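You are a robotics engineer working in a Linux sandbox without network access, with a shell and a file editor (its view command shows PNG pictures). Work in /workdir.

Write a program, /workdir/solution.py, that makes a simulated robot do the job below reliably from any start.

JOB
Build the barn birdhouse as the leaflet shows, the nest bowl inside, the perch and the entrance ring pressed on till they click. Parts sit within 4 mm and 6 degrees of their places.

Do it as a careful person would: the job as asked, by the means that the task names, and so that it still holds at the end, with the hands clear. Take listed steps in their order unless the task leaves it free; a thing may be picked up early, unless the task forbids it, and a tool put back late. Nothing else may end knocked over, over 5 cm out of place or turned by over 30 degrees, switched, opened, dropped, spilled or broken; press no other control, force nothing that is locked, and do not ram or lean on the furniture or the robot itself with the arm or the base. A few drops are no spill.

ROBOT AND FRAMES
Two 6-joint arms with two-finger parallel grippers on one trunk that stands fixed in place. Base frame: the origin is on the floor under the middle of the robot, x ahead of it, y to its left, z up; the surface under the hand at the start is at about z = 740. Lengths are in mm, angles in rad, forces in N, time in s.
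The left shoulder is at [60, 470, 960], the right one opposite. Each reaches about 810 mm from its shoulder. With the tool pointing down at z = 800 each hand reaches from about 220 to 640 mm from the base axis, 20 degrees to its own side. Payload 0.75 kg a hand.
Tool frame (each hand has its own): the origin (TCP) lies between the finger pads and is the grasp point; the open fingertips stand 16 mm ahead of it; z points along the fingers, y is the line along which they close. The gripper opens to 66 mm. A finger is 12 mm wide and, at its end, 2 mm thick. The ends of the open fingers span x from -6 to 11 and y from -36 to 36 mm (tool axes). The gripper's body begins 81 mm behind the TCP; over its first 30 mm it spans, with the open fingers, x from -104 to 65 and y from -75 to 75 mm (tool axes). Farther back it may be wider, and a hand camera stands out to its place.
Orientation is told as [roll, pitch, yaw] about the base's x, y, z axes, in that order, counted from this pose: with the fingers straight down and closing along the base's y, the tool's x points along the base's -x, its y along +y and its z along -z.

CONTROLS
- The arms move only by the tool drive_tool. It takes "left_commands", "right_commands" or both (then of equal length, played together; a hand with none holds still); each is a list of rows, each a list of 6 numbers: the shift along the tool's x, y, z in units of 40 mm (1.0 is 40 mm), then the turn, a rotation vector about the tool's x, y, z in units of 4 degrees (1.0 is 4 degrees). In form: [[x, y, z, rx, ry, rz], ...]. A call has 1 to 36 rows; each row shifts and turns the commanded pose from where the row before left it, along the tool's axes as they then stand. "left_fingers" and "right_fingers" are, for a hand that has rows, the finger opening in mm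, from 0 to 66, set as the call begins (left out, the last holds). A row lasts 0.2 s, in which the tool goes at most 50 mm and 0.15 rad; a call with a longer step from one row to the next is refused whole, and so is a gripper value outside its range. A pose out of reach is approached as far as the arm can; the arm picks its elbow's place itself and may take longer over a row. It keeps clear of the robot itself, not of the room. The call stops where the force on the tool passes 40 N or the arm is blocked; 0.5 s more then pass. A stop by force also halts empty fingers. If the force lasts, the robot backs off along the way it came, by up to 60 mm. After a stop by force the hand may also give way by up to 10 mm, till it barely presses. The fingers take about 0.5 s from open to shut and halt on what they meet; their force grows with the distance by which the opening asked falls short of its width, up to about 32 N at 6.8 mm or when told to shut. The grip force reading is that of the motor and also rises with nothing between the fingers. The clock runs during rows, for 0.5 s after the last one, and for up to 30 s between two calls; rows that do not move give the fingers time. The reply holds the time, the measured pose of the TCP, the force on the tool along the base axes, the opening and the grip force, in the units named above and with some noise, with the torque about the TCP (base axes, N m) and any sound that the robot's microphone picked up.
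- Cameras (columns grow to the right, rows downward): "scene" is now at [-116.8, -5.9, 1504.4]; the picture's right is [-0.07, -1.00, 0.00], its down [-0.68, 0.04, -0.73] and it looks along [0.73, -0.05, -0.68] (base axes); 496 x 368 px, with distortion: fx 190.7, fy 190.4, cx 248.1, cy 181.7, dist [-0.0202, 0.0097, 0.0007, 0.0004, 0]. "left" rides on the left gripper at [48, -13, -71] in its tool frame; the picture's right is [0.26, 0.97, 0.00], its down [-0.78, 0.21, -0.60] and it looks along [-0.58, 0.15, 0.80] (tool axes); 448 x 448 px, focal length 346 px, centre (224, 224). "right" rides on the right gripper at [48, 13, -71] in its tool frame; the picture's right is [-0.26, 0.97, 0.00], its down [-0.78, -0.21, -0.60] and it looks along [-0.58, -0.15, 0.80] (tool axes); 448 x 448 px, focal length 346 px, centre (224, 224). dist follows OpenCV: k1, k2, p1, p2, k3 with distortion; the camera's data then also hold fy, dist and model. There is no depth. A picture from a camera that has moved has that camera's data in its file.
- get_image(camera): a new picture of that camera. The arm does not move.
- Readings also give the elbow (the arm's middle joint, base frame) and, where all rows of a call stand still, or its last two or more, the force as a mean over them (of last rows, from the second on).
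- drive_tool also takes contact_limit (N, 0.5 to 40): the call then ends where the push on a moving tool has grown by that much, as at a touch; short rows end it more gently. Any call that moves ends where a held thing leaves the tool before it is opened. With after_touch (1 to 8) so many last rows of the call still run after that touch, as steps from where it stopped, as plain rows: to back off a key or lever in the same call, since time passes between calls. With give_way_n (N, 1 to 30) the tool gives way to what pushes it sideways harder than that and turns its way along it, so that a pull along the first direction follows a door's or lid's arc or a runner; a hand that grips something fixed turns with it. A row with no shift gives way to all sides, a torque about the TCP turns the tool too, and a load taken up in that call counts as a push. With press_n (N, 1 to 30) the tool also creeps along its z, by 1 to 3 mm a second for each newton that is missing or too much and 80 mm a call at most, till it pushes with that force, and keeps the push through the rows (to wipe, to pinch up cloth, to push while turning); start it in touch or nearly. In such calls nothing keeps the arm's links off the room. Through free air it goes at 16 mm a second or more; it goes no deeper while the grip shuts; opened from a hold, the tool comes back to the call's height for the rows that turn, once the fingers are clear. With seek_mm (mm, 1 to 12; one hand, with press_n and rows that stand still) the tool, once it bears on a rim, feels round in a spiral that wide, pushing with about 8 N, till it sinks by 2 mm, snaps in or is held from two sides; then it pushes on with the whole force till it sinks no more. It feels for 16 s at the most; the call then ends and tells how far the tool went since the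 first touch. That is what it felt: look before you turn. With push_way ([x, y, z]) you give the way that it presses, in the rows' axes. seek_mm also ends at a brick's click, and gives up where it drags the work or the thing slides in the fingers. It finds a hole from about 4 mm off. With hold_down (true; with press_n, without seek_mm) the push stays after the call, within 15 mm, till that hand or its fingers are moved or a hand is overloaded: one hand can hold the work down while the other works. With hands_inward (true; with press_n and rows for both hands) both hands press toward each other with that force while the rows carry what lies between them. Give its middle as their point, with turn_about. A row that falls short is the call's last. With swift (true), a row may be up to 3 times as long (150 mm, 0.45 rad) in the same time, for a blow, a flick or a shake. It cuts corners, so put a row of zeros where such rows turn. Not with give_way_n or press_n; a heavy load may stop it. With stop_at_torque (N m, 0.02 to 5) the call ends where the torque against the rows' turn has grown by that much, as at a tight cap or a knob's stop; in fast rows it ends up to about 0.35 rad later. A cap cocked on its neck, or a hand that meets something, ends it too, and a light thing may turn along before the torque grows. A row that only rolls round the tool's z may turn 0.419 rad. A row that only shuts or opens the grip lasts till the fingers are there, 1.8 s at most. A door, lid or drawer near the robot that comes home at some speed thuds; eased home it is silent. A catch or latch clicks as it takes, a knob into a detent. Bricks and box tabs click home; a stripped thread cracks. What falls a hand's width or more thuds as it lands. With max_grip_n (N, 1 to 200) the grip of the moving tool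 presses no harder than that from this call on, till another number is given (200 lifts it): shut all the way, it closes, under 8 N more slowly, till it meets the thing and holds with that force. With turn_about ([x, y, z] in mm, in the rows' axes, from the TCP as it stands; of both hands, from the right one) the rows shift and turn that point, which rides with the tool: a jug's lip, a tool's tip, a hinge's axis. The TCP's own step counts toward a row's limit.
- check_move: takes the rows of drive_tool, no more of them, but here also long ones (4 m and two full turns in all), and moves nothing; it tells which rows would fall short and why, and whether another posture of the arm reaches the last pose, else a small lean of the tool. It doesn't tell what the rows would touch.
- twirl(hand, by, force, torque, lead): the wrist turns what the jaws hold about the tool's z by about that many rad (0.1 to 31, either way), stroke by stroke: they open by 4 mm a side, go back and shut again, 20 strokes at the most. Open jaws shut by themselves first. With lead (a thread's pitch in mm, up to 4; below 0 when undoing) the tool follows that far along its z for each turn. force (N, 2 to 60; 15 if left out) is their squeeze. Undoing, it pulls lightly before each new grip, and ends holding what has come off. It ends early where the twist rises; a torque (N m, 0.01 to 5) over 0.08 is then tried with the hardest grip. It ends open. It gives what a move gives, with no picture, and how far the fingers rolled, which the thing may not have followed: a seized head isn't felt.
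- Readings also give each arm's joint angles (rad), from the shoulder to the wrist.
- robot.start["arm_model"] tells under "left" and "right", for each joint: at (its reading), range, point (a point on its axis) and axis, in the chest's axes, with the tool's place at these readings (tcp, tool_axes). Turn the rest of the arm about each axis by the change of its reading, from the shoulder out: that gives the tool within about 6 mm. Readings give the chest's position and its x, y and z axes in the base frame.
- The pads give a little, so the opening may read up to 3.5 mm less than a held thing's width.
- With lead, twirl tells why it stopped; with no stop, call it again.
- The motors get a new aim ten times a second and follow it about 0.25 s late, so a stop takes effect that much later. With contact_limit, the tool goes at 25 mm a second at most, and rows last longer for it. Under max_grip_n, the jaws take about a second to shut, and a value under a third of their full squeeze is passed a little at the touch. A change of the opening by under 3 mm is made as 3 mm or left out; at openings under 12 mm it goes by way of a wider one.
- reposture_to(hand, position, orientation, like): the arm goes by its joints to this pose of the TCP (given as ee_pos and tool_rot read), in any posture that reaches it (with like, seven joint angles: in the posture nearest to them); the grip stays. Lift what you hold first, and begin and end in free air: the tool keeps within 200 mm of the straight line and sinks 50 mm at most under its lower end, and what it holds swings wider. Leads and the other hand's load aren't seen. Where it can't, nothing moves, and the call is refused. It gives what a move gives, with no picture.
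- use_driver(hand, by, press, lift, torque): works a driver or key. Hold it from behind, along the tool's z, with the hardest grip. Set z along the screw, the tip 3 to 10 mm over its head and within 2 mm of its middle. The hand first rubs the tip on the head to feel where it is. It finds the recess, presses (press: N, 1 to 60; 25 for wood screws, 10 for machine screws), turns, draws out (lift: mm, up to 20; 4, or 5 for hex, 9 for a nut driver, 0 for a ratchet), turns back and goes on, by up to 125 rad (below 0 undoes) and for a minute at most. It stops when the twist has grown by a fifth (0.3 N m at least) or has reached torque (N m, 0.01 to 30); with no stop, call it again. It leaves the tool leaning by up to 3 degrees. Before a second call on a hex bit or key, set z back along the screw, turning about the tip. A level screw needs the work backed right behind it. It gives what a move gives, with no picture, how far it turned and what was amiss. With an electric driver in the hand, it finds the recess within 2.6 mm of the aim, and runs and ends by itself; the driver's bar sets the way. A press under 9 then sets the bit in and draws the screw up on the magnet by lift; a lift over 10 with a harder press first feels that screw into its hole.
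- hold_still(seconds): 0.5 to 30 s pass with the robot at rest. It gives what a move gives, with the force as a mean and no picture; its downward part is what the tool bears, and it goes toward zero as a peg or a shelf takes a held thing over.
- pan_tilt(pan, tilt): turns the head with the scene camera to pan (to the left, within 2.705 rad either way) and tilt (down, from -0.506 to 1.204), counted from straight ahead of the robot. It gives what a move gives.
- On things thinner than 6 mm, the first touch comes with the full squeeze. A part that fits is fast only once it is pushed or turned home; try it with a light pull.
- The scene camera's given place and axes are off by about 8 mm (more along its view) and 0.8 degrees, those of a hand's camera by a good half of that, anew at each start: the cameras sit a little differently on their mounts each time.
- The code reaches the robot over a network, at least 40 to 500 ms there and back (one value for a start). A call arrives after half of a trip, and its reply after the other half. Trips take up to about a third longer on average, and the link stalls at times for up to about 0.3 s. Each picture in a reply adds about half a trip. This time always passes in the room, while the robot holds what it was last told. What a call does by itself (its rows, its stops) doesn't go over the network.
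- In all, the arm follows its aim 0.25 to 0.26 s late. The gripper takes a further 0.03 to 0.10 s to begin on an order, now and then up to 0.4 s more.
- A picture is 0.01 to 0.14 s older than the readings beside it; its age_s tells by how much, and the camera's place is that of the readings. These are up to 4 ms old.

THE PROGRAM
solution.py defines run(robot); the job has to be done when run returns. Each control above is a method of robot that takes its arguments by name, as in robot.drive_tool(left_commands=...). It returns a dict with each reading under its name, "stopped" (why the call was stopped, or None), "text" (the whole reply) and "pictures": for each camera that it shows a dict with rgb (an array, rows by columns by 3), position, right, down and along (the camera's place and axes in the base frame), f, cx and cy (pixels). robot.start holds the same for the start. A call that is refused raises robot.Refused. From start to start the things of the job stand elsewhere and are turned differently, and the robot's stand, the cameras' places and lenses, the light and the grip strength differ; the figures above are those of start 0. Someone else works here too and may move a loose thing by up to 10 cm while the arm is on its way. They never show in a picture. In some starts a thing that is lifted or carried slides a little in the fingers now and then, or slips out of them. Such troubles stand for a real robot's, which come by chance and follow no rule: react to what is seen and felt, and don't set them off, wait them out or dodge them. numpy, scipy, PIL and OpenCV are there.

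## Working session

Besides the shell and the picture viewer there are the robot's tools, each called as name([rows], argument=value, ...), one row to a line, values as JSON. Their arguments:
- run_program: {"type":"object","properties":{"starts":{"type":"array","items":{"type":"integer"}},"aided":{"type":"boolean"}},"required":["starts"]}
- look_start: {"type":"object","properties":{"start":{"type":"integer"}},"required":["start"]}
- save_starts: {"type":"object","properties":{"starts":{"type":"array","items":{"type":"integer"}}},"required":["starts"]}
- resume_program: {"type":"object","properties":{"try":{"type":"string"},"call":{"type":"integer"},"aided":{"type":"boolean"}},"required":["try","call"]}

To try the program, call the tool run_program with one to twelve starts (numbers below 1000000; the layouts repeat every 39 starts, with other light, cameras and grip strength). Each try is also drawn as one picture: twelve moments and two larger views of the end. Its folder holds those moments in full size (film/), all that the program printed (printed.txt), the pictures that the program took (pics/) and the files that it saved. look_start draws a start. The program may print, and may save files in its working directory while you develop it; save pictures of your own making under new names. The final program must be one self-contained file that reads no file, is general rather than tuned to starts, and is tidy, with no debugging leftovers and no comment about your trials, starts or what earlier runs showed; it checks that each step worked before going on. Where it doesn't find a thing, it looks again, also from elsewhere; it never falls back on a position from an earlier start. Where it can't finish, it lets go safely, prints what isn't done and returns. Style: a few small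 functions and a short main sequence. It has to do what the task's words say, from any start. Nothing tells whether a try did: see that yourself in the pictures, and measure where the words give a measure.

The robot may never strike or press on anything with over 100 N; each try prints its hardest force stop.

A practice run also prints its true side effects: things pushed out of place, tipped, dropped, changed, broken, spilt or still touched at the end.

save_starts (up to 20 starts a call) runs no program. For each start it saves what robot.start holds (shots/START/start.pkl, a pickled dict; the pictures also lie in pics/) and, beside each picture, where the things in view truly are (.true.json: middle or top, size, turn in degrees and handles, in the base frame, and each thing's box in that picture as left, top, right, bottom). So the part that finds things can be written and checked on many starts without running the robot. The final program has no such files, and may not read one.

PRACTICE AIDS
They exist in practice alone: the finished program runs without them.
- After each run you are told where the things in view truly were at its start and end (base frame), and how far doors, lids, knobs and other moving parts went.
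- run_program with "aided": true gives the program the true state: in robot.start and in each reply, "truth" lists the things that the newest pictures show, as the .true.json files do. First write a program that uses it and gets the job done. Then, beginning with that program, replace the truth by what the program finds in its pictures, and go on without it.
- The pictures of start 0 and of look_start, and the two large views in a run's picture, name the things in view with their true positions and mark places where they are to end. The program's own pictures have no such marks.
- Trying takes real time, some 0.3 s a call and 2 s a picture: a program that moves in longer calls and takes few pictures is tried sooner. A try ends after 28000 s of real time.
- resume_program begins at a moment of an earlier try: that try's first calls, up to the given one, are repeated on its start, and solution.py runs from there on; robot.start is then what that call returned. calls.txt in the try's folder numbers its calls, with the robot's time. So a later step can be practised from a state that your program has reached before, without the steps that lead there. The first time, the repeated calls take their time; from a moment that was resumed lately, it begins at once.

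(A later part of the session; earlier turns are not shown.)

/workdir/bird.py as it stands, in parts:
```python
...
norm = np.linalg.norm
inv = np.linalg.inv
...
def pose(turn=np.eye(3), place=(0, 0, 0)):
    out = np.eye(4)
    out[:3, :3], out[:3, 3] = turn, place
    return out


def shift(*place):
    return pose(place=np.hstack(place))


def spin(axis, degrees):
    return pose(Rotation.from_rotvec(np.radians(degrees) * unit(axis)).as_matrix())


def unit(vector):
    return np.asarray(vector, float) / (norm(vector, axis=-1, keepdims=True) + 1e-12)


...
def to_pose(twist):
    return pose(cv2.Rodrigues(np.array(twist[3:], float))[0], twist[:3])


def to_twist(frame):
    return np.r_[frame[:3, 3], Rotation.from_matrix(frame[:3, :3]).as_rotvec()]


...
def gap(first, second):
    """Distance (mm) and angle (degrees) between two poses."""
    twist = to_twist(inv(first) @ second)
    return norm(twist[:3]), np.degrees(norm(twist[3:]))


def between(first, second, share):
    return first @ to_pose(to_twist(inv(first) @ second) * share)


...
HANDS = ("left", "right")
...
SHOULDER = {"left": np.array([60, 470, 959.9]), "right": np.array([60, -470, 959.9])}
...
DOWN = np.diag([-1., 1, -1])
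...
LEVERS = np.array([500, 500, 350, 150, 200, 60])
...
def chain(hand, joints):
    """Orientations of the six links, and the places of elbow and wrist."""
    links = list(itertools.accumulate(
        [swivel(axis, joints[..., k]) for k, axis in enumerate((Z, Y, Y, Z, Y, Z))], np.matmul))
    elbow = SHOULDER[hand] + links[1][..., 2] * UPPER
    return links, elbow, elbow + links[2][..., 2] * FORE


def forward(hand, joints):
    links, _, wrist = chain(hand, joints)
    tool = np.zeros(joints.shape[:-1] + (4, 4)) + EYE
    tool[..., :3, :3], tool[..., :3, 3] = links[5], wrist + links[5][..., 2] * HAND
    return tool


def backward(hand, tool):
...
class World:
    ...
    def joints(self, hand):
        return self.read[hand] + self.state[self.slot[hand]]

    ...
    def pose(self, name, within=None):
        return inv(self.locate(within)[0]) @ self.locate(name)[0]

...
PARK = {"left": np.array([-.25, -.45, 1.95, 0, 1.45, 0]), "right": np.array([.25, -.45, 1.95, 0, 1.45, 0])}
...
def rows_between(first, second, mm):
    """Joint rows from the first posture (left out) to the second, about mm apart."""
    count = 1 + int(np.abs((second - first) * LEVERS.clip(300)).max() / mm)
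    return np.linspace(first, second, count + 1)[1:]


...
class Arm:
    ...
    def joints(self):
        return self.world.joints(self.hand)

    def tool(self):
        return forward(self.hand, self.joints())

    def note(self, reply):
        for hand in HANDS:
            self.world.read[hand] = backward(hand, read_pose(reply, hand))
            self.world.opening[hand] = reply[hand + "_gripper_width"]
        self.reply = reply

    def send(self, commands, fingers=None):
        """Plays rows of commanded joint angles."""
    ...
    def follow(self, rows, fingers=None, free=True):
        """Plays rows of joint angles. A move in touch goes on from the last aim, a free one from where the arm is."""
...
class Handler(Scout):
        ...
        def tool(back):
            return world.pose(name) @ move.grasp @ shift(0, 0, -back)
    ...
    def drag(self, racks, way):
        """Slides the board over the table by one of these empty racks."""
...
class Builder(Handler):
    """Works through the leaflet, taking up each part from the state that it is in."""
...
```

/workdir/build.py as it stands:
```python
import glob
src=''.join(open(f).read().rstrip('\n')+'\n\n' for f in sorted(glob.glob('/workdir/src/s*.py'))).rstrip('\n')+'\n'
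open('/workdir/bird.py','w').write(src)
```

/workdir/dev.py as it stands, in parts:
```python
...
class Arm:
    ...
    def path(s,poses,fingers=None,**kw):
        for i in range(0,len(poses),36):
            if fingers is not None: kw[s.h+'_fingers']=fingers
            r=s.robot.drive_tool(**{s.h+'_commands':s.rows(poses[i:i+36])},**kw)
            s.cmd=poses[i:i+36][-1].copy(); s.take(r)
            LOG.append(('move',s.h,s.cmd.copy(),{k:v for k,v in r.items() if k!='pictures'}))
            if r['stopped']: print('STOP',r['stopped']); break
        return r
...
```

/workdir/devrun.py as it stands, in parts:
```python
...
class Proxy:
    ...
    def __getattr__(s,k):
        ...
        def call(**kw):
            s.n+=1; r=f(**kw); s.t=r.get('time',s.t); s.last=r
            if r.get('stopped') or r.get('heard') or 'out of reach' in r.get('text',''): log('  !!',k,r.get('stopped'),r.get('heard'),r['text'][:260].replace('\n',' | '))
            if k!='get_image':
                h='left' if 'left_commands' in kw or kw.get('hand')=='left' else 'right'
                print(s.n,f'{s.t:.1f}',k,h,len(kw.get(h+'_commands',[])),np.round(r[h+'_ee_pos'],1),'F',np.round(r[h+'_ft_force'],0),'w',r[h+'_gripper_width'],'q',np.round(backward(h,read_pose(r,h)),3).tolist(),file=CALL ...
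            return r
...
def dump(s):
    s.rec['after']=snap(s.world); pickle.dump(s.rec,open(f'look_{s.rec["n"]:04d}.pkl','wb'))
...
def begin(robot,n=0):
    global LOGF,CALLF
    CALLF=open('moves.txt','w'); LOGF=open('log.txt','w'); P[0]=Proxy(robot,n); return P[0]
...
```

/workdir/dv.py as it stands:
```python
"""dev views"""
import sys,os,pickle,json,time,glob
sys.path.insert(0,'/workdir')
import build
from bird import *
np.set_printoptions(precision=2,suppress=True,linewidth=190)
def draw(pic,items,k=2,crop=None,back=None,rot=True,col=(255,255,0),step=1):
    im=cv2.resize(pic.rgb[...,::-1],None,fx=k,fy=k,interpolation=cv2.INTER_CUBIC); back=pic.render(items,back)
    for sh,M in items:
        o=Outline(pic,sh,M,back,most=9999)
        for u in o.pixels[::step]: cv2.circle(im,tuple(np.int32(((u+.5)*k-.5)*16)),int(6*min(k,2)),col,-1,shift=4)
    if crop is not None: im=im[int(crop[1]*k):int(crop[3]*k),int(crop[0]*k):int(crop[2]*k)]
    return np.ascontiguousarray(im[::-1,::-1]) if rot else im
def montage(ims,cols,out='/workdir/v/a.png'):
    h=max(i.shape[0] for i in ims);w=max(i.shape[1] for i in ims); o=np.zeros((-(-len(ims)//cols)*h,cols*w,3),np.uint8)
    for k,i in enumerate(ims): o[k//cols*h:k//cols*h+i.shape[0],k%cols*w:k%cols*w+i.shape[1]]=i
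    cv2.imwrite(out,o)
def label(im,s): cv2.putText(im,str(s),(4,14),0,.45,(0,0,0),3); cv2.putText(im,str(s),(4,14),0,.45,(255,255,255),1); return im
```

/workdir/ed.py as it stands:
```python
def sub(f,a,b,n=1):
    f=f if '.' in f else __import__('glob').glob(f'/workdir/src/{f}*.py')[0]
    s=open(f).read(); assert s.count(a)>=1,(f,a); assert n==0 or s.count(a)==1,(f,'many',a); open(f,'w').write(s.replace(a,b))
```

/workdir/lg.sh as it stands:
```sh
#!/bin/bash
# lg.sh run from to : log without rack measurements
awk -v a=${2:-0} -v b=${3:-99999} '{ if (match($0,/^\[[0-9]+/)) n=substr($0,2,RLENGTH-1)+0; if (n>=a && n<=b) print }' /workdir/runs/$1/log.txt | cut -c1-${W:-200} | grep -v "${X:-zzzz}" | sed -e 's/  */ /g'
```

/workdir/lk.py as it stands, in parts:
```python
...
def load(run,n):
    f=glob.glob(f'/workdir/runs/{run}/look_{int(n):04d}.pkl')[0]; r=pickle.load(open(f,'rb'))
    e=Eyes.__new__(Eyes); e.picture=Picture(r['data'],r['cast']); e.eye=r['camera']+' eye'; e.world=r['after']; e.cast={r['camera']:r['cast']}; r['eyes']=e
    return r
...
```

```bash
cd /workdir && cat runs/024_start0/out.txt
```

```text
start [ 0.5 -3.   0.5  1.7 -3.   0.3] [0.41 0.72 0.79 0.15 0.07 1.35]
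both far [  2.3  -5.7  -6.    8.  -20.4   3.2]
both [  4.3  -5.6  -5.4   0.5 -14.9  14.4] [0.95 0.43 0.27 0.44 0.05 0.9 ]
shift far [  3.2  -8.5 -13.3   1.3 -22.6   9.5]
shift [  8.5  -7.2 -11.3  -0.9 -14.7  11.8] [0.24 0.35 0.01 0.88 0.1  1.79]
turn far [  6.2  -5.9 -11.4   5.2 -35.3  17.8]
turn [  9.2  -6.9 -11.2  -3.6 -27.6  24.3] [0.12 0.28 0.2  0.06 0.06 0.89]
13mm [  8.1  -7.5 -11.3  -4.5 -29.   21.1] [0.48 0.51 0.61 0.64 1.18 0.76]
3mm [  7.8  -7.2 -11.3  -3.9 -29.1  21.4] [0.69 0.35 0.16 0.97 0.87 1.21]
1mm [  7.3  -8.  -11.4  -4.1 -29.8  22.1] [0.39 0.34 0.21 0.34 0.78 0.72]
.3mm [ 10.1  -4.9 -14.5  -3.2 -29.8  21.3] [1.79 1.56 1.61 0.57 1.18 0.41]
1mm+pause [ 12.6  -3.1 -17.1  -3.4 -28.9  21.3] [0.46 0.48 0.34 0.79 0.99 1.02]
3mm turn [  9.4  -1.  -17.1  -3.4 -30.7  20.6] [1.14 1.21 0.29 1.39 1.63 1.6 ]
```

```bash
cd /workdir
python - <<'EOF'
from ed import sub
sub('s6','''        poses = [self.command]
        for target in forward(self.hand, np.atleast_2d(commands) - zero):
            mm, degrees = gap(poses[-1], target)
            count = 1 + int(max(mm / 48, degrees / 8.2))
            poses += [between(poses[-1], target, (k + 1) / count) for k in range(count)]
        rows = [to_twist(inv(a) @ b) * np.repeat([1 / 40, 45 / np.pi], 3) for a, b in zip(poses, poses[1:])]
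''','''        poses, rows = [self.command], []
        for target in forward(self.hand, np.atleast_2d(commands) - zero):
            mm, degrees = gap(poses[-1], target)
            for left in range(1 + int(max(mm / 46, degrees / 8.2)), 0, -1):
                rows.append(np.rint(to_twist(inv(poses[-1]) @ target) / left / ROW_UNITS * 400) / 400)
                poses.append(poses[-1] @ to_pose(rows[-1] * ROW_UNITS))
''')
sub('s6','OPEN = 66','ROW_UNITS = np.repeat([40, np.radians(4)], 3)\nOPEN = 66')
EOF
python build.py; cat > solution.py <<'EOF'
import sys; sys.path.insert(0,'/workdir')
from devrun import *
def run(robot):
    r=begin(robot); b=Builder(r); rng=np.random.default_rng(int(abs(robot.start['left_ee_pos'][0])*10)); out=[]
    for a in b.arms.values(): a.follow(rows_between(a.joints(),PARK[a.hand],38))
    for h,s in (('left',-1),('right',1)):
        a=b.arms[h]; send=a.send
        def rec(c,f=None):
            q0=a.joints(); send(c,f); out.append((h,k,q0,a.aim.copy(),backward(h,a.command),a.joints(),a.sense.copy(),len(c)))
        a.send=rec
        for k in range(10):
            while True:
                q=np.array([s*rng.uniform(.4,1.1),rng.uniform(-.2,.9),rng.uniform(.6,2),rng.uniform(-1,1),rng.uniform(.5,1.7),rng.uniform(-2,2)])
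                T=forward(h,q)
                if 950<T[2,3]<1080 and T[2,2]<-.4 and 250<T[0,3]<520 and s*T[1,3]<20: break
            a.follow(rows_between(a.joints(),q,30))
            for j in range(8):
                a.sense=np.zeros(6); a.follow([a.joints()+rng.uniform(2,4,6)*rng.choice([-1,1],6)/LEVERS.clip(200)])
        a.follow(rows_between(a.joints(),PARK[h],38))
    pickle.dump(out,open('log.pkl','wb'))
EOF
```

```text
(no output)
```

run_program(starts=[0,33])

```text
start 0: the program ran to its end; ended at 298 s after 184 calls; force stops 0; side effects: none; picture: runs/025_start0/film.png
truly, at the start (base frame, mm): birdhouse floor middle [460.0, -33.0, 759.0], turned -103.0 degrees; nest bowl middle [372.0, -174.0, 763.0], turned 97.0 degrees; front gable middle [575.0, 160.0, 820.0], turned -90.0 degrees; flower gable middle [580.0, 305.0, 820.0], turned -90.0 degrees; window wall middle [480.0, 302.0, 804.0], turned -90.0 degrees; roof panel middle [580.0, -275.0, 783.0], turned -170.0 degrees; window wall middle [480.0, 158.0, 804.0], turned -90.0 degrees; roof panel middle [510.0, -275.0, 783.0], turned -170.0 degrees; ridge beam middle [334.0, 244.0, 765.0], turned -87.0 degrees; wooden cupola middle [340.0, 365.0, 763.0], turned -139.0 degrees; cupola roof middle [284.0, 101.0, 758.0], turned 177.0 degrees; rooster vane middle [425.0, -222.0, 772.0], turned -90.0 degrees; entrance ring middle [313.0, -350.0, 752.0], turned 109.0 degrees; wooden perch middle [385.0, -387.0, 752.0], turned -8.0 degrees; birdhouse project board middle [450.0, -20.0, 749.0], turned -90.0 degrees
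truly, at the end (base frame, mm): birdhouse floor middle [460.0, -33.0, 759.0], turned -103.0 degrees; nest bowl middle [372.0, -174.0, 763.0], turned 97.0 degrees; front gable middle [575.0, 160.0, 820.0], turned -90.0 degrees; flower gable middle [580.0, 305.0, 820.0], turned -90.0 degrees; window wall middle [480.0, 302.0, 804.0], turned -90.0 degrees; roof panel middle [580.0, -275.0, 783.0], turned -170.0 degrees; window wall middle [480.0, 158.0, 804.0], turned -90.0 degrees; roof panel middle [510.0, -275.0, 783.0], turned -170.0 degrees; ridge beam middle [334.0, 244.0, 765.0], turned -87.0 degrees; wooden cupola middle [340.0, 365.0, 763.0], turned -139.0 degrees; cupola roof middle [284.0, 101.0, 758.0], turned 177.0 degrees; rooster vane middle [425.0, -222.0, 772.0], turned -90.0 degrees; entrance ring middle [313.0, -350.0, 752.0], turned 109.0 degrees; wooden perch middle [385.0, -387.0, 752.0], turned -8.0 degrees

start 33: the program ran to its end; ended at 291 s after 184 calls; force stops 0; side effects: none; picture: runs/025_start33/film.png
truly, at the start (base frame, mm): birdhouse floor middle [391.0, 44.0, 759.0], turned 175.0 degrees; nest bowl middle [354.0, -109.0, 763.0], turned -12.0 degrees; front gable middle [575.0, 210.0, 820.0], turned -90.0 degrees; flower gable middle [580.0, 355.0, 820.0], turned -90.0 degrees; window wall middle [480.0, 352.0, 804.0], turned -90.0 degrees; roof panel middle [580.0, -225.0, 783.0], turned -121.0 degrees; window wall middle [480.0, 208.0, 804.0], turned -90.0 degrees; roof panel middle [510.0, -225.0, 783.0], turned -121.0 degrees; ridge beam middle [430.0, 237.0, 765.0], turned 13.0 degrees; wooden cupola middle [430.0, 349.0, 763.0], turned 127.0 degrees; cupola roof middle [286.0, 433.0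, 758.0], turned 65.0 degrees; rooster vane middle [425.0, -172.0, 772.0], turned -90.0 degrees; entrance ring middle [379.0, -214.0, 752.0], turned -18.0 degrees; wooden perch middle [367.0, -326.0, 752.0], turned 71.0 degrees; birdhouse project board middle [450.0, 30.0, 749.0], turned -90.0 degrees
truly, at the end (base frame, mm): birdhouse floor middle [391.0, 44.0, 759.0], turned 175.0 degrees; nest bowl middle [354.0, -109.0, 763.0], turned -12.0 degrees; front gable middle [575.0, 210.0, 820.0], turned -90.0 degrees; flower gable middle [580.0, 355.0, 820.0], turned -90.0 degrees; window wall middle [480.0, 352.0, 804.0], turned -90.0 degrees; roof panel middle [580.0, -225.0, 783.0], turned -121.0 degrees; window wall middle [480.0, 208.0, 804.0], turned -90.0 degrees; roof panel middle [510.0, -225.0, 783.0], turned -121.0 degrees; ridge beam middle [430.0, 237.0, 765.0], turned 13.0 degrees; wooden cupola middle [430.0, 349.0, 763.0], turned 127.0 degrees; cupola roof middle [286.0, 433.0, 758.0], turned 65.0 degrees; rooster vane middle [425.0, -172.0, 772.0], turned -90.0 degrees; entrance ring middle [379.0, -214.0, 752.0], turned -18.0 degrees; wooden perch middle [367.0, -326.0, 752.0], turned 71.0 degrees
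```

```bash
cd /workdir && cat > an25.py <<'EOF'
from dv import *
np.set_printoptions(precision=1,suppress=True,linewidth=190)
def levers(h,q):
    links,elbow,wrist=chain(h,q); axes=np.array([l[:,k] for l,k in zip(links,(2,1,1,2,1,2))]); P=[SHOULDER[h]]*2+[elbow]+[wrist]*3
    pts=[elbow,wrist,wrist+links[5][:,2]*100,wrist+links[5][:,0]*100]
    def tq(p): return np.array([np.cross(p-o,-Z)@a for o,a in zip(P,axes)])
    return np.array([tq(elbow)*[0,1,0,0,0,0],tq(wrist)*[0,1,1,0,0,0],tq(pts[2])-tq(wrist),tq(pts[3])-tq(wrist)])
for run in ('025_start0','025_start33'):
    out=pickle.load(open(f'runs/{run}/log.pkl','rb'))
    for h in HANDS:
        o=[x for x in out if x[0]==h and x[7]<=2]
        lag=np.array([(x[4]-x[5])*1000 for x in o]); S=np.array([x[6] for x in o]); k=np.array([x[1] for x in o])
        miss=np.array([(x[3]-x[5])*1000 for x in o])
        res=np.zeros_like(lag); sag=[]; drag=[]
        for kk in range(10):
            m=k==kk; a=[];d=[]
            for j in range(6):
                A=np.c_[np.ones(m.sum()),S[m,j]]; p=np.linalg.lstsq(A,lag[m,j],rcond=None)[0]; res[m,j]=(lag[m,j]-A@p)*np.sqrt(8/6); a.append(p[0]); d.append(p[1])
            sag.append(a); drag.append(d)
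        print(run,h,'miss sd',miss.std(0),'res sd',res.std(0)); print('   sag',np.mean(sag,0),np.std(sag,0),'drag',np.mean(drag,0),np.std(drag,0))
        if run=='025_start0' and h=='left':
            print(np.corrcoef(res.T))
            for kk in range(10): x=[x for x in o if x[1]==kk][0]; print(x[5].round(2).tolist(),np.array(sag[kk]),np.array(drag[kk]),levers(h,x[5])[:,1])
        E=np.array([to_twist(inv(forward(h,x[5]))@forward(h,x[5]+r/1000)) for x,r in zip(o,res)]); print('   cart res',(E.std(0)*[1,1,1,1e3,1e3,1e3]).round(2).tolist())
        E=np.array([to_twist(inv(forward(h,x[5]))@forward(h,x[3])) for x in o]); print('   cart miss',(E.std(0)*[1,1,1,1e3,1e3,1e3]).round(2).tolist())
EOF
python an25.py
```

```text
025_start0 left miss sd [1.6 3.3 4.7 3.3 3.6 3.7] res sd [1.5 2.1 4.3 2.7 3.2 3.3]
   sag [  1.  -10.6   1.1  -2.1  -3.    1.3] [1.1 3.7 2.  2.6 2.7 1.8] drag [ 2.  17.5  6.5  2.1  4.   2.1] [0.5 1.6 1.3 1.9 1.5 1.1]
[[ 1.  -0.1 -0.  -0.2 -0.   0.4]
 [-0.1  1.  -0.7 -0.   0.6  0.1]
 [-0.  -0.7  1.   0.2 -0.7 -0.2]
 [-0.2 -0.   0.2  1.  -0.1 -0.5]
 [-0.   0.6 -0.7 -0.1  1.   0.1]
 [ 0.4  0.1 -0.2 -0.5  0.1  1. ]]
[-0.5, 0.71, 1.24, -0.95, 1.29, 0.35] [ -0.4 -11.3   1.7  -2.4  -0.5   3.1] [ 2.2 19.5  7.8  2.6  3.4  1.5] [200.6 478.8   4.5 -99.8]
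[-0.74, 0.65, 1.2, -0.57, 1.17, 1.36] [ 0.3 -8.9 -3.6 -4.7  1.1  1.6] [ 2.2 19.4  4.6  2.7  3.9  0.6] [186.2 474.   15.4 -35.1]
[-0.87, 0.39, 1.35, 0.63, 1.22, -0.49] [  3.4 -10.4   3.8   0.   -7.    1. ] [ 1.9 15.3  7.7  2.9  3.8  3.4] [116.8 412.4  20.6 -90.6]
[-0.94, 0.64, 0.78, -0.14, 1.51, -1.98] [  2.2 -13.9   3.   -7.5  -6.2   1. ] [ 2.2 15.8  4.5  4.1  8.2  0.8] [183.7 480.4  20.8  37.1]
[-0.94, 0.16, 1.84, 0.67, 1.4, -1.05] [ 1.1 -2.6  0.9 -0.5 -2.6  2.4] [ 1.9 14.8  7.1  2.5  3.8  3.1] [ 48.3 321.5 -16.1 -69.9]
[-0.73, 0.71, 1.01, 0.4, 1.25, -1.68] [  0.1 -12.3   3.1   1.   -4.4  -0.5] [ 2.3 18.7  8.   0.9  3.9  1.4] [199.7 496.4  18.4   5.2]
[-1.09, 0.77, 0.83, 0.82, 1.04, -1.52] [  0.9 -17.6   1.1  -3.6  -5.2   0.7] [ 1.9 17.8  6.4  2.2  3.4  1.3] [212.9 512.7  48.7  -6.8]
[-0.82, 0.44, 1.3, -0.96, 1.12, 0.63] [ 2.  -9.8  0.9 -3.1  1.   5.3] [ 2.7 17.4  4.9 -3.1  4.4  2.7] [129.3 425.1  34.3 -82.9]
[-0.84, 0.55, 1.23, 0.83, 1.04, 1.88] [ -0.1 -10.4   0.8   0.6  -3.2  -1. ] [ 1.4 18.5  6.7  3.2  2.2  4.2] [160.1 453.8  37.4  42.3]
[-0.64, 0.5, 1.26, 0.06, 1.12, 0.08] [ 0.6 -8.3 -0.3 -0.6 -3.1 -0.8] [ 1.  17.6  7.3  2.5  3.3  1.5] [146.1 441.   25.9 -96.2]
   cart res [0.77, 0.79, 0.77, 2.52, 2.7, 2.75]
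   cart miss [0.97, 0.91, 1.06, 2.9, 3.08, 3.12]
025_start0 right miss sd [2.3 3.4 3.5 3.7 3.7 4.3] res sd [1.8 2.2 3.  3.  2.8 3.8]
   sag [ 2.5 -3.1 -1.1 -7.8  0.7  4.2] [2.6 4.  2.7 5.8 3.2 4.6] drag [ 2.3 16.4  6.4  2.5  4.8  3.1] [0.6 2.  1.4 1.4 1.2 0.7]
   cart res [0.8, 0.65, 0.75, 2.74, 2.29, 2.25]
   cart miss [1.0, 0.75, 1.08, 3.22, 3.52, 3.06]
025_start33 left miss sd [2.2 3.8 2.7 4.  3.4 4.7] res sd [1.5 1.9 2.2 3.5 2.8 4.1]
   sag [-0.2 -2.6 -1.6  0.3 -0.4 -0.3] [2.1 4.  1.6 4.9 2.6 3.7] drag [ 2.8 14.3  6.5  2.2  3.9  2. ] [0.7 2.3 0.9 1.  0.9 1.2]
   cart res [0.4, 0.63, 0.82, 2.84, 2.18, 2.92]
   cart miss [0.54, 0.86, 1.02, 4.0, 2.94, 3.03]
025_start33 right miss sd [2.1 3.  3.1 3.2 4.  4.2] res sd [1.6 1.9 2.5 2.4 3.2 3.6]
   sag [ 1.3  2.4 -5.3 -4.6  1.7  1.9] [3.2 3.3 1.7 6.3 2.4 5.7] drag [ 3.  17.8  6.1  2.7  4.9  3.4] [0.6 1.9 1.5 0.8 1.1 0.8]
   cart res [0.65, 0.63, 0.6, 2.79, 2.58, 2.72]
   cart miss [0.68, 0.7, 1.0, 3.81, 3.09, 2.95]
```

```bash
cd /workdir && cat > an25b.py <<'EOF'
from dv import *
np.set_printoptions(precision=2,suppress=True,linewidth=190)
R=[];D=[];RQ=[];DQ=[];PR=[];MV=[]
K=np.array([1,1,1,1e3,1e3,1e3])
for run in ('025_start0','025_start33'):
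    out=pickle.load(open(f'runs/{run}/log.pkl','rb'))
    for h in HANDS:
        o=[x for x in out if x[0]==h]
        drag=np.array([2.5,16.5,6.4,2.4,4.3,2.7])/1000
        for kk in range(10):
            g=[x for x in o if x[1]==kk]
            lag=np.array([x[4]-x[5]-drag*x[6] for x in g]); res=lag-lag[1:].mean(0)
            for i in range(1,len(g)):
                x=g[i]; RQ.append(res[i]*1e3); DQ.append((x[4]-g[i-1][4])*1e3); PR.append(res[i-1]*1e3); MV.append((x[5]-x[2])*1e3)
                R.append(to_twist(inv(forward(h,x[5]))@forward(h,x[5]+res[i]))*K); D.append(to_twist(inv(forward(h,g[i-1][4]))@forward(h,x[4]))*K)
R,D,RQ,DQ,PR,MV=map(np.array,(R,D,RQ,DQ,PR,MV))
print('sd',R.std(0),RQ.std(0))
for nm,A,B in (('cart~cart',D,R),('q~dq',DQ,RQ),('q~prev',PR,RQ)):
    p=np.linalg.lstsq(A,B,rcond=None)[0]; print(nm,(B-A@p).std(0),'diag',np.diag(p))
n=norm(D[:,:3],axis=1)
for lo,hi in ((0,5),(5,8),(8,15),(15,40)):
    m=(n>=lo)&(n<hi); print(lo,hi,m.sum(),R[m].std(0))
print(np.percentile(norm(R[:,:3],axis=1),[10,30,50,70,90,99]),np.percentile(norm(R[:,3:],axis=1),[10,30,50,70,90,99]))
EOF
python an25b.py
```

```text
sd [0.67 0.64 0.96 2.69 2.97 2.4 ] [2.04 3.62 2.95 2.77 2.8  3.56]
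cart~cart [0.64 0.61 0.85 2.58 2.36 2.38] diag [-0.    0.    0.02  0.   -0.   -0.  ]
q~dq [1.6  2.98 2.88 2.65 2.77 3.38] diag [-0.03 -0.   -0.    0.01 -0.    0.  ]
q~prev [2.   3.56 2.89 2.71 2.74 3.53] diag [-0.08 -0.16  0.14 -0.2  -0.16  0.08]
0 5 17 [0.46 0.44 0.95 3.14 2.3  1.68]
5 8 74 [0.51 0.57 0.8  2.65 2.19 2.34]
8 15 135 [0.55 0.62 0.77 2.68 2.46 2.45]
15 40 94 [0.84 0.68 1.12 2.44 2.7  2.41]
[0.46 0.74 0.97 1.34 1.95 3.64] [1.88 2.87 3.72 4.72 6.67 9.79]
```

```bash
cd /workdir && cat > solution.py <<'EOF'
import sys; sys.path.insert(0,'/workdir')
from devrun import *
def run(robot):
    r=begin(robot); b=Builder(r); K=np.array([1,1,1,1e3,1e3,1e3]); U=ROW_UNITS
    for a in b.arms.values(): a.follow(rows_between(a.joints(),PARK[a.hand],38))
    first=abs(robot.start['left_ee_pos'][0]-342.7)<1
    h='left' if first else 'right'; a=b.arms[h]
    T=shift(400,17,960)@spin(Z,-90)@pose(DOWN)@spin(Y,40) if first else shift(354,0,980)@spin(Z,60)@pose(DOWN)@spin(Y,15)
    if T[1,2]*(1 if first else -1)>0: T=shift(T[:3,3])@pose(T[:3,:3])@spin(Y,-80 if first else -30)
    q=backward(h,T); print(q,T[:3,2]); a.follow(rows_between(a.joints(),q,30))
    s=np.sign(backward(h,shift(0,0,-5)@T)-q)*(np.abs(backward(h,shift(0,0,-5)@T)-q)>.002); print((backward(h,shift(0,0,-5)@T)-q)*1000)
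    drag=np.array([2.5,16.5,6.4,2.4,4.3,2.7])/1000
    def cmd(z,sign): return forward(h,backward(h,shift(0,0,z)@T)+a.sag+sign*s*drag)
    def play(targets):
        rows=[]
        for t,turn in targets:
            row=np.rint(to_twist(inv(a.command)@t)/U*400)/400*np.repeat([1,turn],3); rows.append(row); a.command=a.command@to_pose(row*U)
        a.note(r.drive_tool(**{h+'_commands':np.array(rows+[np.zeros(6)]).tolist()}))
        t=a.tool(); return np.r_[t[:3,3]-T[:3,3],to_twist(t@inv(T))[3:]*1000]
    up=[(cmd(8,-1),1)]*2; top=[(cmd(8,1),1)]
    V={'A turn 1mm':up+top+[(cmd(z,1),1) for z in range(7,-1,-1)],
       'B pure 1mm':up+top+[(cmd(z,1),0) for z in range(7,-1,-1)],
       'C all pure':[(shift(0,0,26)@cmd(0,1),0)]*3+[(shift(0,0,z)@cmd(0,1),0) for z in (12,7,6,5,4,3,2,1,0)],
       'D pure .5':up+top+[(cmd(z/2,1),0) for z in (12,9,7,6,5,4,3,2,1,0)],
       'E pure 8':up+top+[(cmd(0,1),0)],
       'F turn 8':up+top+[(cmd(0,1),1)]}
    f=open('out.txt','w')
    for k,v in V.items():
        o=[];p=[]
        for i in range(13):
            o.append(play(v))
            if k[0] in 'BC': p.append(play([(shift(0,0,-1)@a.command,0),(shift(0,0,-2)@a.command,0)]))
        print(k,np.mean(o[1:],0),np.std(o[1:],0),file=f,flush=True)
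        if p: print('   on',np.mean(p[1:],0),np.std(p[1:],0),'step sd',np.std(np.array(p)-o,0),file=f,flush=True)
EOF
```

```text
(no output)
```

run_program(starts=[0,33])

```text
start 0: the program ran to its end; ended at 269 s after 107 calls; force stops 0; side effects: none; picture: runs/026_start0/film.png
truly, at the start (base frame, mm): birdhouse floor middle [460.0, -33.0, 759.0], turned -103.0 degrees; nest bowl middle [372.0, -174.0, 763.0], turned 97.0 degrees; front gable middle [575.0, 160.0, 820.0], turned -90.0 degrees; flower gable middle [580.0, 305.0, 820.0], turned -90.0 degrees; window wall middle [480.0, 302.0, 804.0], turned -90.0 degrees; roof panel middle [580.0, -275.0, 783.0], turned -170.0 degrees; window wall middle [480.0, 158.0, 804.0], turned -90.0 degrees; roof panel middle [510.0, -275.0, 783.0], turned -170.0 degrees; ridge beam middle [334.0, 244.0, 765.0], turned -87.0 degrees; wooden cupola middle [340.0, 365.0, 763.0], turned -139.0 degrees; cupola roof middle [284.0, 101.0, 758.0], turned 177.0 degrees; rooster vane middle [425.0, -222.0, 772.0], turned -90.0 degrees; entrance ring middle [313.0, -350.0, 752.0], turned 109.0 degrees; wooden perch middle [385.0, -387.0, 752.0], turned -8.0 degrees; birdhouse project board middle [450.0, -20.0, 749.0], turned -90.0 degrees
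truly, at the end (base frame, mm): birdhouse floor middle [460.0, -33.0, 759.0], turned -103.0 degrees; nest bowl middle [372.0, -174.0, 763.0], turned 97.0 degrees; front gable middle [575.0, 160.0, 820.0], turned -90.0 degrees; flower gable middle [580.0, 305.0, 820.0], turned -90.0 degrees; window wall middle [480.0, 302.0, 804.0], turned -90.0 degrees; roof panel middle [580.0, -275.0, 783.0], turned -170.0 degrees; window wall middle [480.0, 158.0, 804.0], turned -90.0 degrees; roof panel middle [510.0, -275.0, 783.0], turned -170.0 degrees; ridge beam middle [334.0, 244.0, 765.0], turned -87.0 degrees; wooden cupola middle [340.0, 365.0, 763.0], turned -139.0 degrees; cupola roof middle [284.0, 101.0, 758.0], turned 177.0 degrees; rooster vane middle [425.0, -222.0, 772.0], turned -90.0 degrees; entrance ring middle [313.0, -350.0, 752.0], turned 109.0 degrees; wooden perch middle [385.0, -387.0, 752.0], turned -8.0 degrees; birdhouse project board middle [450.0, -20.0, 749.0], turned -90.0 degrees; birdhouse leaflet middle [745.0, -21.0, 873.0], turned -88.0 degrees
[-0.76  0.65  1.23 -0.66  0.86  1.15] [ 0.   -0.64 -0.77]
[  0.     5.37   8.68  -7.63 -11.04  11.57]

start 33: the program ran to its end; ended at 270 s after 107 calls; force stops 0; side effects: none; picture: runs/026_start33/film.png
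truly, at the start (base frame, mm): birdhouse floor middle [391.0, 44.0, 759.0], turned 175.0 degrees; nest bowl middle [354.0, -109.0, 763.0], turned -12.0 degrees; front gable middle [575.0, 210.0, 820.0], turned -90.0 degrees; flower gable middle [580.0, 355.0, 820.0], turned -90.0 degrees; window wall middle [480.0, 352.0, 804.0], turned -90.0 degrees; roof panel middle [580.0, -225.0, 783.0], turned -121.0 degrees; window wall middle [480.0, 208.0, 804.0], turned -90.0 degrees; roof panel middle [510.0, -225.0, 783.0], turned -121.0 degrees; ridge beam middle [430.0, 237.0, 765.0], turned 13.0 degrees; wooden cupola middle [430.0, 349.0, 763.0], turned 127.0 degrees; cupola roof middle [286.0, 433.0, 758.0], turned 65.0 degrees; rooster vane middle [425.0, -172.0, 772.0], turned -90.0 degrees; entrance ring middle [379.0, -214.0, 752.0], turned -18.0 degrees; wooden perch middle [367.0, -326.0, 752.0], turned 71.0 degrees; birdhouse project board middle [450.0, 30.0, 749.0], turned -90.0 degrees
truly, at the end (base frame, mm): birdhouse floor middle [391.0, 44.0, 759.0], turned 175.0 degrees; nest bowl middle [354.0, -109.0, 763.0], turned -12.0 degrees; front gable middle [575.0, 210.0, 820.0], turned -90.0 degrees; flower gable middle [580.0, 355.0, 820.0], turned -90.0 degrees; window wall middle [480.0, 352.0, 804.0], turned -90.0 degrees; roof panel middle [580.0, -225.0, 783.0], turned -121.0 degrees; window wall middle [480.0, 208.0, 804.0], turned -90.0 degrees; roof panel middle [510.0, -225.0, 783.0], turned -121.0 degrees; ridge beam middle [430.0, 237.0, 765.0], turned 13.0 degrees; wooden cupola middle [430.0, 349.0, 763.0], turned 127.0 degrees; cupola roof middle [286.0, 433.0, 758.0], turned 65.0 degrees; rooster vane middle [425.0, -172.0, 772.0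], turned -90.0 degrees; entrance ring middle [379.0, -214.0, 752.0], turned -18.0 degrees; wooden perch middle [367.0, -326.0, 752.0], turned 71.0 degrees; birdhouse project board middle [450.0, 30.0, 749.0], turned -90.0 degrees
[ 1.01  0.73  0.9   0.01  1.26 -0.04] [ 0.13  0.22 -0.97]
[  0.     1.26  14.59   0.06 -15.84  -0.18]
```

```bash
cd /workdir && cat runs/026_start0/out.txt; echo; cat runs/026_start33/out.txt
```

```text
A turn 1mm [-0.35 -0.08 -4.32  7.21  4.05  0.77] [0.6  0.53 0.75 2.26 2.1  2.35]
B pure 1mm [-0.37 -0.18 -4.43  8.04  3.34 -0.73] [0.39 0.52 0.88 1.89 2.38 1.96]
   on [-0.35 -0.28 -6.27  7.63  3.59 -0.52] [0.53 0.37 0.57 1.76 2.02 2.25] step sd [0.42 0.38 0.76 1.33 1.15 1.72]
C all pure [-0.07 -0.02 -5.73  9.93  8.06  3.06] [0.3  0.27 0.63 0.98 0.87 0.86]
   on [-0.2   0.11 -6.73  8.76  7.22  3.25] [0.3  0.32 0.74 1.02 1.16 0.96] step sd [0.29 0.31 0.75 1.26 1.14 0.95]
D pure .5 [ 0.06  0.06 -4.23  7.12  3.54  0.95] [0.55 0.26 0.43 2.76 2.92 2.19]
E pure 8 [ 0.01  0.29 -3.88  6.46  1.67  0.24] [0.38 0.36 1.01 2.62 1.94 1.59]
F turn 8 [-0.19  0.37 -4.15  6.12  3.15  1.43] [0.47 0.46 0.88 2.2  1.85 2.  ]

A turn 1mm [-2.62  2.11 -6.38 -9.9   3.45  5.29] [0.12 0.16 0.52 1.03 0.59 0.  ]
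B pure 1mm [-2.67  1.99 -6.38 -9.53  4.26  4.61] [0.08 0.17 0.53 0.86 0.5  0.21]
   on [-2.63  2.09 -7.94 -8.63  3.65  4.59] [0.18 0.23 0.7  0.94 0.81 0.22] step sd [0.14 0.33 1.05 1.46 0.99 0.27]
C all pure [ -2.71   1.91  -6.4  -10.33   3.69   5.21] [0.1  0.16 0.5  0.71 0.41 0.28]
   on [-2.68  1.91 -8.34 -9.25  3.07  5.29] [0.19 0.28 0.79 1.28 0.74 0.  ] step sd [0.25 0.33 0.99 1.73 1.   0.27]
D pure .5 [ -2.72   1.86  -6.43 -10.04   3.53   5.04] [0.15 0.23 0.75 1.14 0.65 0.43]
E pure 8 [-2.66  1.86 -6.6  -9.9   3.45  4.46] [0.17 0.22 0.53 1.44 0.82 0.37]
F turn 8 [-2.71  1.87 -6.42 -9.66  3.69  5.05] [0.12 0.15 0.79 0.79 0.81 0.35]
```

```bash
cd /workdir && cat > an13.py <<'EOF'
from dv import *
np.set_printoptions(precision=1,suppress=True,linewidth=190)
out=pickle.load(open('runs/013_start2/log.pkl','rb'))
for h in HANDS:
  for mode in (0,1):
    o=[x for x in out if x[0]==h and x[1]==mode]
    lag=np.array([(x[4]-x[5])*1e3 for x in o]); S=np.sign([x[3] for x in o]); res=lag*0
    for j in range(6):
        A=np.c_[np.ones(len(o)),S[:,j]]; res[:,j]=lag[:,j]-A@np.linalg.lstsq(A,lag[:,j],rcond=None)[0]
    print(h,mode,res.std(0))
EOF
python an13.py; cat >> an25b.py <<'EOF'
W=np.array([1,1,1,.25,.25,.25]); u=unit(D*W); al=((R*W)*u).sum(1); print('along',al.mean(),al.std(),'across',((R*W)-al[:,None]*u).std(0)/W)
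up=unit(D[:,:3]); al=(R[:,:3]*up).sum(1); print('pos along',al.std(),(R[:,:3]-al[:,None]*up).std(0))
up=unit(D[:,3:]); al=(R[:,3:]*up).sum(1); print('rot along',al.std(),(R[:,3:]-al[:,None]*up).std(0))
EOF
python an25b.py | tail -3
```

```text
left 0 [1.  1.6 2.6 2.5 2.3 3. ]
left 1 [0.7 1.8 2.8 1.6 2.9 2.7]
right 0 [1.1 1.7 2.6 2.2 2.2 3. ]
right 1 [1.  1.6 1.8 2.1 2.3 3. ]
along 0.12093004013378221 1.0414069741869225 across [0.53 0.55 0.63 2.28 2.69 2.07]
pos along 0.9552986411483118 [0.51 0.51 0.58]
rot along 2.7891919540768892 [2.01 2.51 1.85]
```

```bash
cd /workdir
X='\] \+[lrs] \|settle' ./lg.sh 020_start33 376 560 | cut -c1-120 | grep -v hover; python lk.py 020_start33 408 409 412 413 415 416
```

```text
[377 838s] sight [-0. 0.62 -2.4 0.07 0.11 0.16] 2.3
[378 843s] slide [-0.29 0.51 -9.89 0.37 0.11 -0.38] 9.6
[380 843s] sight [ 0.48 0.48 -9.49 0.33 -0.03 -0.32] 9.2
[381 852s] slide [ 0.19 0.37 -9.84 0.43 0.18 -0.47] 9.5
[383 852s] sight [ 0.31 0.52 -9.65 0.41 -0.08 -0.02] 9.3
[384 861s] slide [ 0.7 -0.02 -9.94 0.58 -0.25 -0.58] 9.4
[386 861s] sight [ 0.6 0.36 -9.54 0.65 -0.34 -0.34] 9.0
[387 871s] slide [ 1.13 0.14 -9.8 0.88 -0.42 -0.83] 9.0
[389 871s] sight [ 0.96 0.15 -9.51 0.91 -0.5 -0.48] 8.7
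[393 877s] sight [ 1.05 0.05 -10.91 -0.2 0.02 0.43] 10.7
[393 877s] off first panel 1.7 0.5
[393 877s] == checkpoint first panel
[393 877s] plan second panel right 5.5 z [-0.87 0. -0.5 ]
[402 900s] gripped second panel 6.8 [ 0.26 0.72 -0.26 -0.05 -0.1 -0.2 ]
[404 902s] in hand second panel 6.8 [-0.42 0.5 -0.34 0.07 -0.64 0.06]
[408 913s] sight [ 2.56 2.09 27.9 -0.27 -1.2 -0.61] -28.3
[412 919s] sight [-7.54 -3.84 4.17 0.25 -3.87 2.95] -4.7
[415 927s] slide [ 3.09 1.98 0.53 0.48 -0.87 -0.09] -1.0
[417 927s] sight [11.48 4.2 1.01 0.37 2.85 -3.52] -1.6
[418 934s] slide [11.5 4.01 1.06 0.51 3.28 -3.35] -1.8
[420 934s] sight [ 9.25 6.15 1.52 0.4 2.93 -3.32] -2.1
[421 942s] slide [ 9.95 5.39 1.68 0.41 3.06 -3.05] -2.3
[423 942s] sight [ 9.33 6.4 2.11 0.6 3.21 -3.17] -2.9
[426 946s] sight [ 5.29 5.77 4.62 -0.26 3.8 -2.59] -5.3
[429 954s] slide [ 2.16 1.66 0.84 0.42 -0.14 -0.22] -1.2
[431 954s] sight [ 2.39 0.37 0.85 0.47 0.06 -0.44] -1.2
[432 961s] slide [0.95 0.15 0.9 0.31 0.36 0.16] -1.2
[434 961s] sight [ 0.75 1.81 1.37 0.53 0.37 -0.15] -1.8
[435 969s] slide [-0.5 -0.03 -2.16 0.19 0.3 -0.13] 2.0
[437 969s] sight [-0.43 0.61 -2.44 0.14 0.02 -0.25] 2.3
[438 973s] slide [-0.76 0.15 -9.82 0.3 0.21 0.18] 9.5
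[440 973s] sight [ -1.32 0.24 -10.17 0.14 -0.03 0.16] 10.1
[444 980s] sight [-1.95 0.69 -9.95 -0.02 0.15 -0.01] 9.9
[444 980s] off second panel 1.3 0.2
[444 980s] == checkpoint second panel
[444 980s] plan cupola left 9.9 z [ 0. 0.34 -0.94]
[452 1002s] gripped cupola 27.1 [ 0.45 -0.08 0.47 0.11 0.13 0.1 ]
[454 1005s] in hand cupola 27.1 [-0.71 0.02 -0.46 0.61 -0.19 0.14]
[459 1019s] sight [ 1.62 1.4 24.21 1.16 -0.22 -0.23] -24.3
[463 1025s] sight [ 1.31 0.35 4.95 -0.05 -0.26 0.06] -5.0
[465 1031s] slide [ 0.02 0.57 -3.27 0. -0.05 0.24] 3.3
[467 1031s] sight [ 0.26 0.01 -3.35 -0.28 -0.12 0.08] 3.3
[468 1037s] slide [ -0.42 -0.54 -10.48 -0.33 0.12 -0.19] 10.4
[470 1037s] sight [ -0.14 -0.67 -10.06 -0.81 -0. -0.17] 10.0
[474 1044s] sight [ 0.14 0. -10.59 0.37 -0.61 0.01] 10.5
[474 1044s] off cupola 0.7 0.6
[474 1044s] == checkpoint cupola
[477 1056s] orient hat 0.8750261775551922 3.3799145 4.7533274
[477 1056s] plan hat left 10.2 z [ 0. 0.5 -0.87]
[483 1066s] gripped hat 25.5 [ 0.8 -1.86 0.7 0.27 -0.01 0.35]
[485 1068s] in hand hat 25.5 [-0.17 0.13 -1.31 0.65 1.05 -0.25]
[489 1080s] sight [ 2.38 1.67 20.96 1.24 0.61 0.69] -21.1
[492 1085s] sight [ 1.46 0.39 5.74 -0.19 -0.33 0. ] -5.8
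[497 1096s] slide [ 0.3 -0.27 -2.11 -0.18 0.04 0.03] 2.1
[499 1096s] sight [ 0.1 -0.54 -1.75 -0.59 -1.04 0.49] 1.6
[500 1101s] slide [ 0.54 0.52 -5.6 -0.2 -0.19 0.27] 5.6
[502 1101s] sight [-0.14 -0.32 -5.81 0.03 -0.84 0.16] 5.8
[506 1108s] sight [-0.53 -0.26 -6.33 -0.03 -0.52 0.01] 6.3
[506 1108s] off hat 1.3 0.4
[506 1108s] == checkpoint hat
[506 1108s] plan vane right 10.2 z [-0. -0.62 -0.79]
[517 1135s] gripped vane 47.5 [ 0.09 -0.28 0.62 -0.18 0.05 0.34]
[519 1138s] in hand vane 47.5 [-0.54 0.1 0.27 1.08 0.63 0.19]
[524 1154s] sight [ 4.32 -2.63 21.51 0.13 0.16 -1.07] -21.5
[528 1161s] sight [ 0.96 -0.11 4.14 0.11 -0.13 -0.2 ] -4.2
[536 1175s] slide [-0.83 0.35 -4.47 0.18 -0.03 0.17] 4.5
[538 1175s] sight [-0.05 0.42 -4.79 0.37 0.35 -0.12] 4.7
[539 1182s] slide [ 0.21 0.65 -9.09 0.18 -0.26 0.34] 9.1
[541 1182s] sight [ 0.32 0.35 -9.04 0.32 -1.04 0.08] 8.9
[542 1192s] slide [ 0.3 0.33 -11.52 0.11 -0.47 -0.34] 11.5
[544 1192s] sight [ 0.44 0.49 -11.79 -0.2 -0.39 -0.25] 11.8
[548 1199s] sight [ -0.21 0.02 -12.74 0.79 1.35 -0.03] 12.6
[548 1199s] off vane 1.9 1.2
[548 1199s] == checkpoint vaneTraceback (most recent call last):
  File "/workdir/lk.py", line 26, in <module>
    plain=a.endswith('!'); a=a.rstrip('!'); n,_,c=a.partition('@'); r=load(run,n)
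                                                                      ~~~~^^^^^^^
  File "/workdir/lk.py", line 4, in load
    f=glob.glob(f'/workdir/runs/{run}/look_{int(n):04d}.pkl')[0]; r=pickle.load(open(f,'rb'))
      ~~~~~~~~~~~~~~~~~~~~~~~~~~~~~~~~~~~~~~~~~~~~~~~~~~~~~~~^^^
IndexError: list index out of range
```

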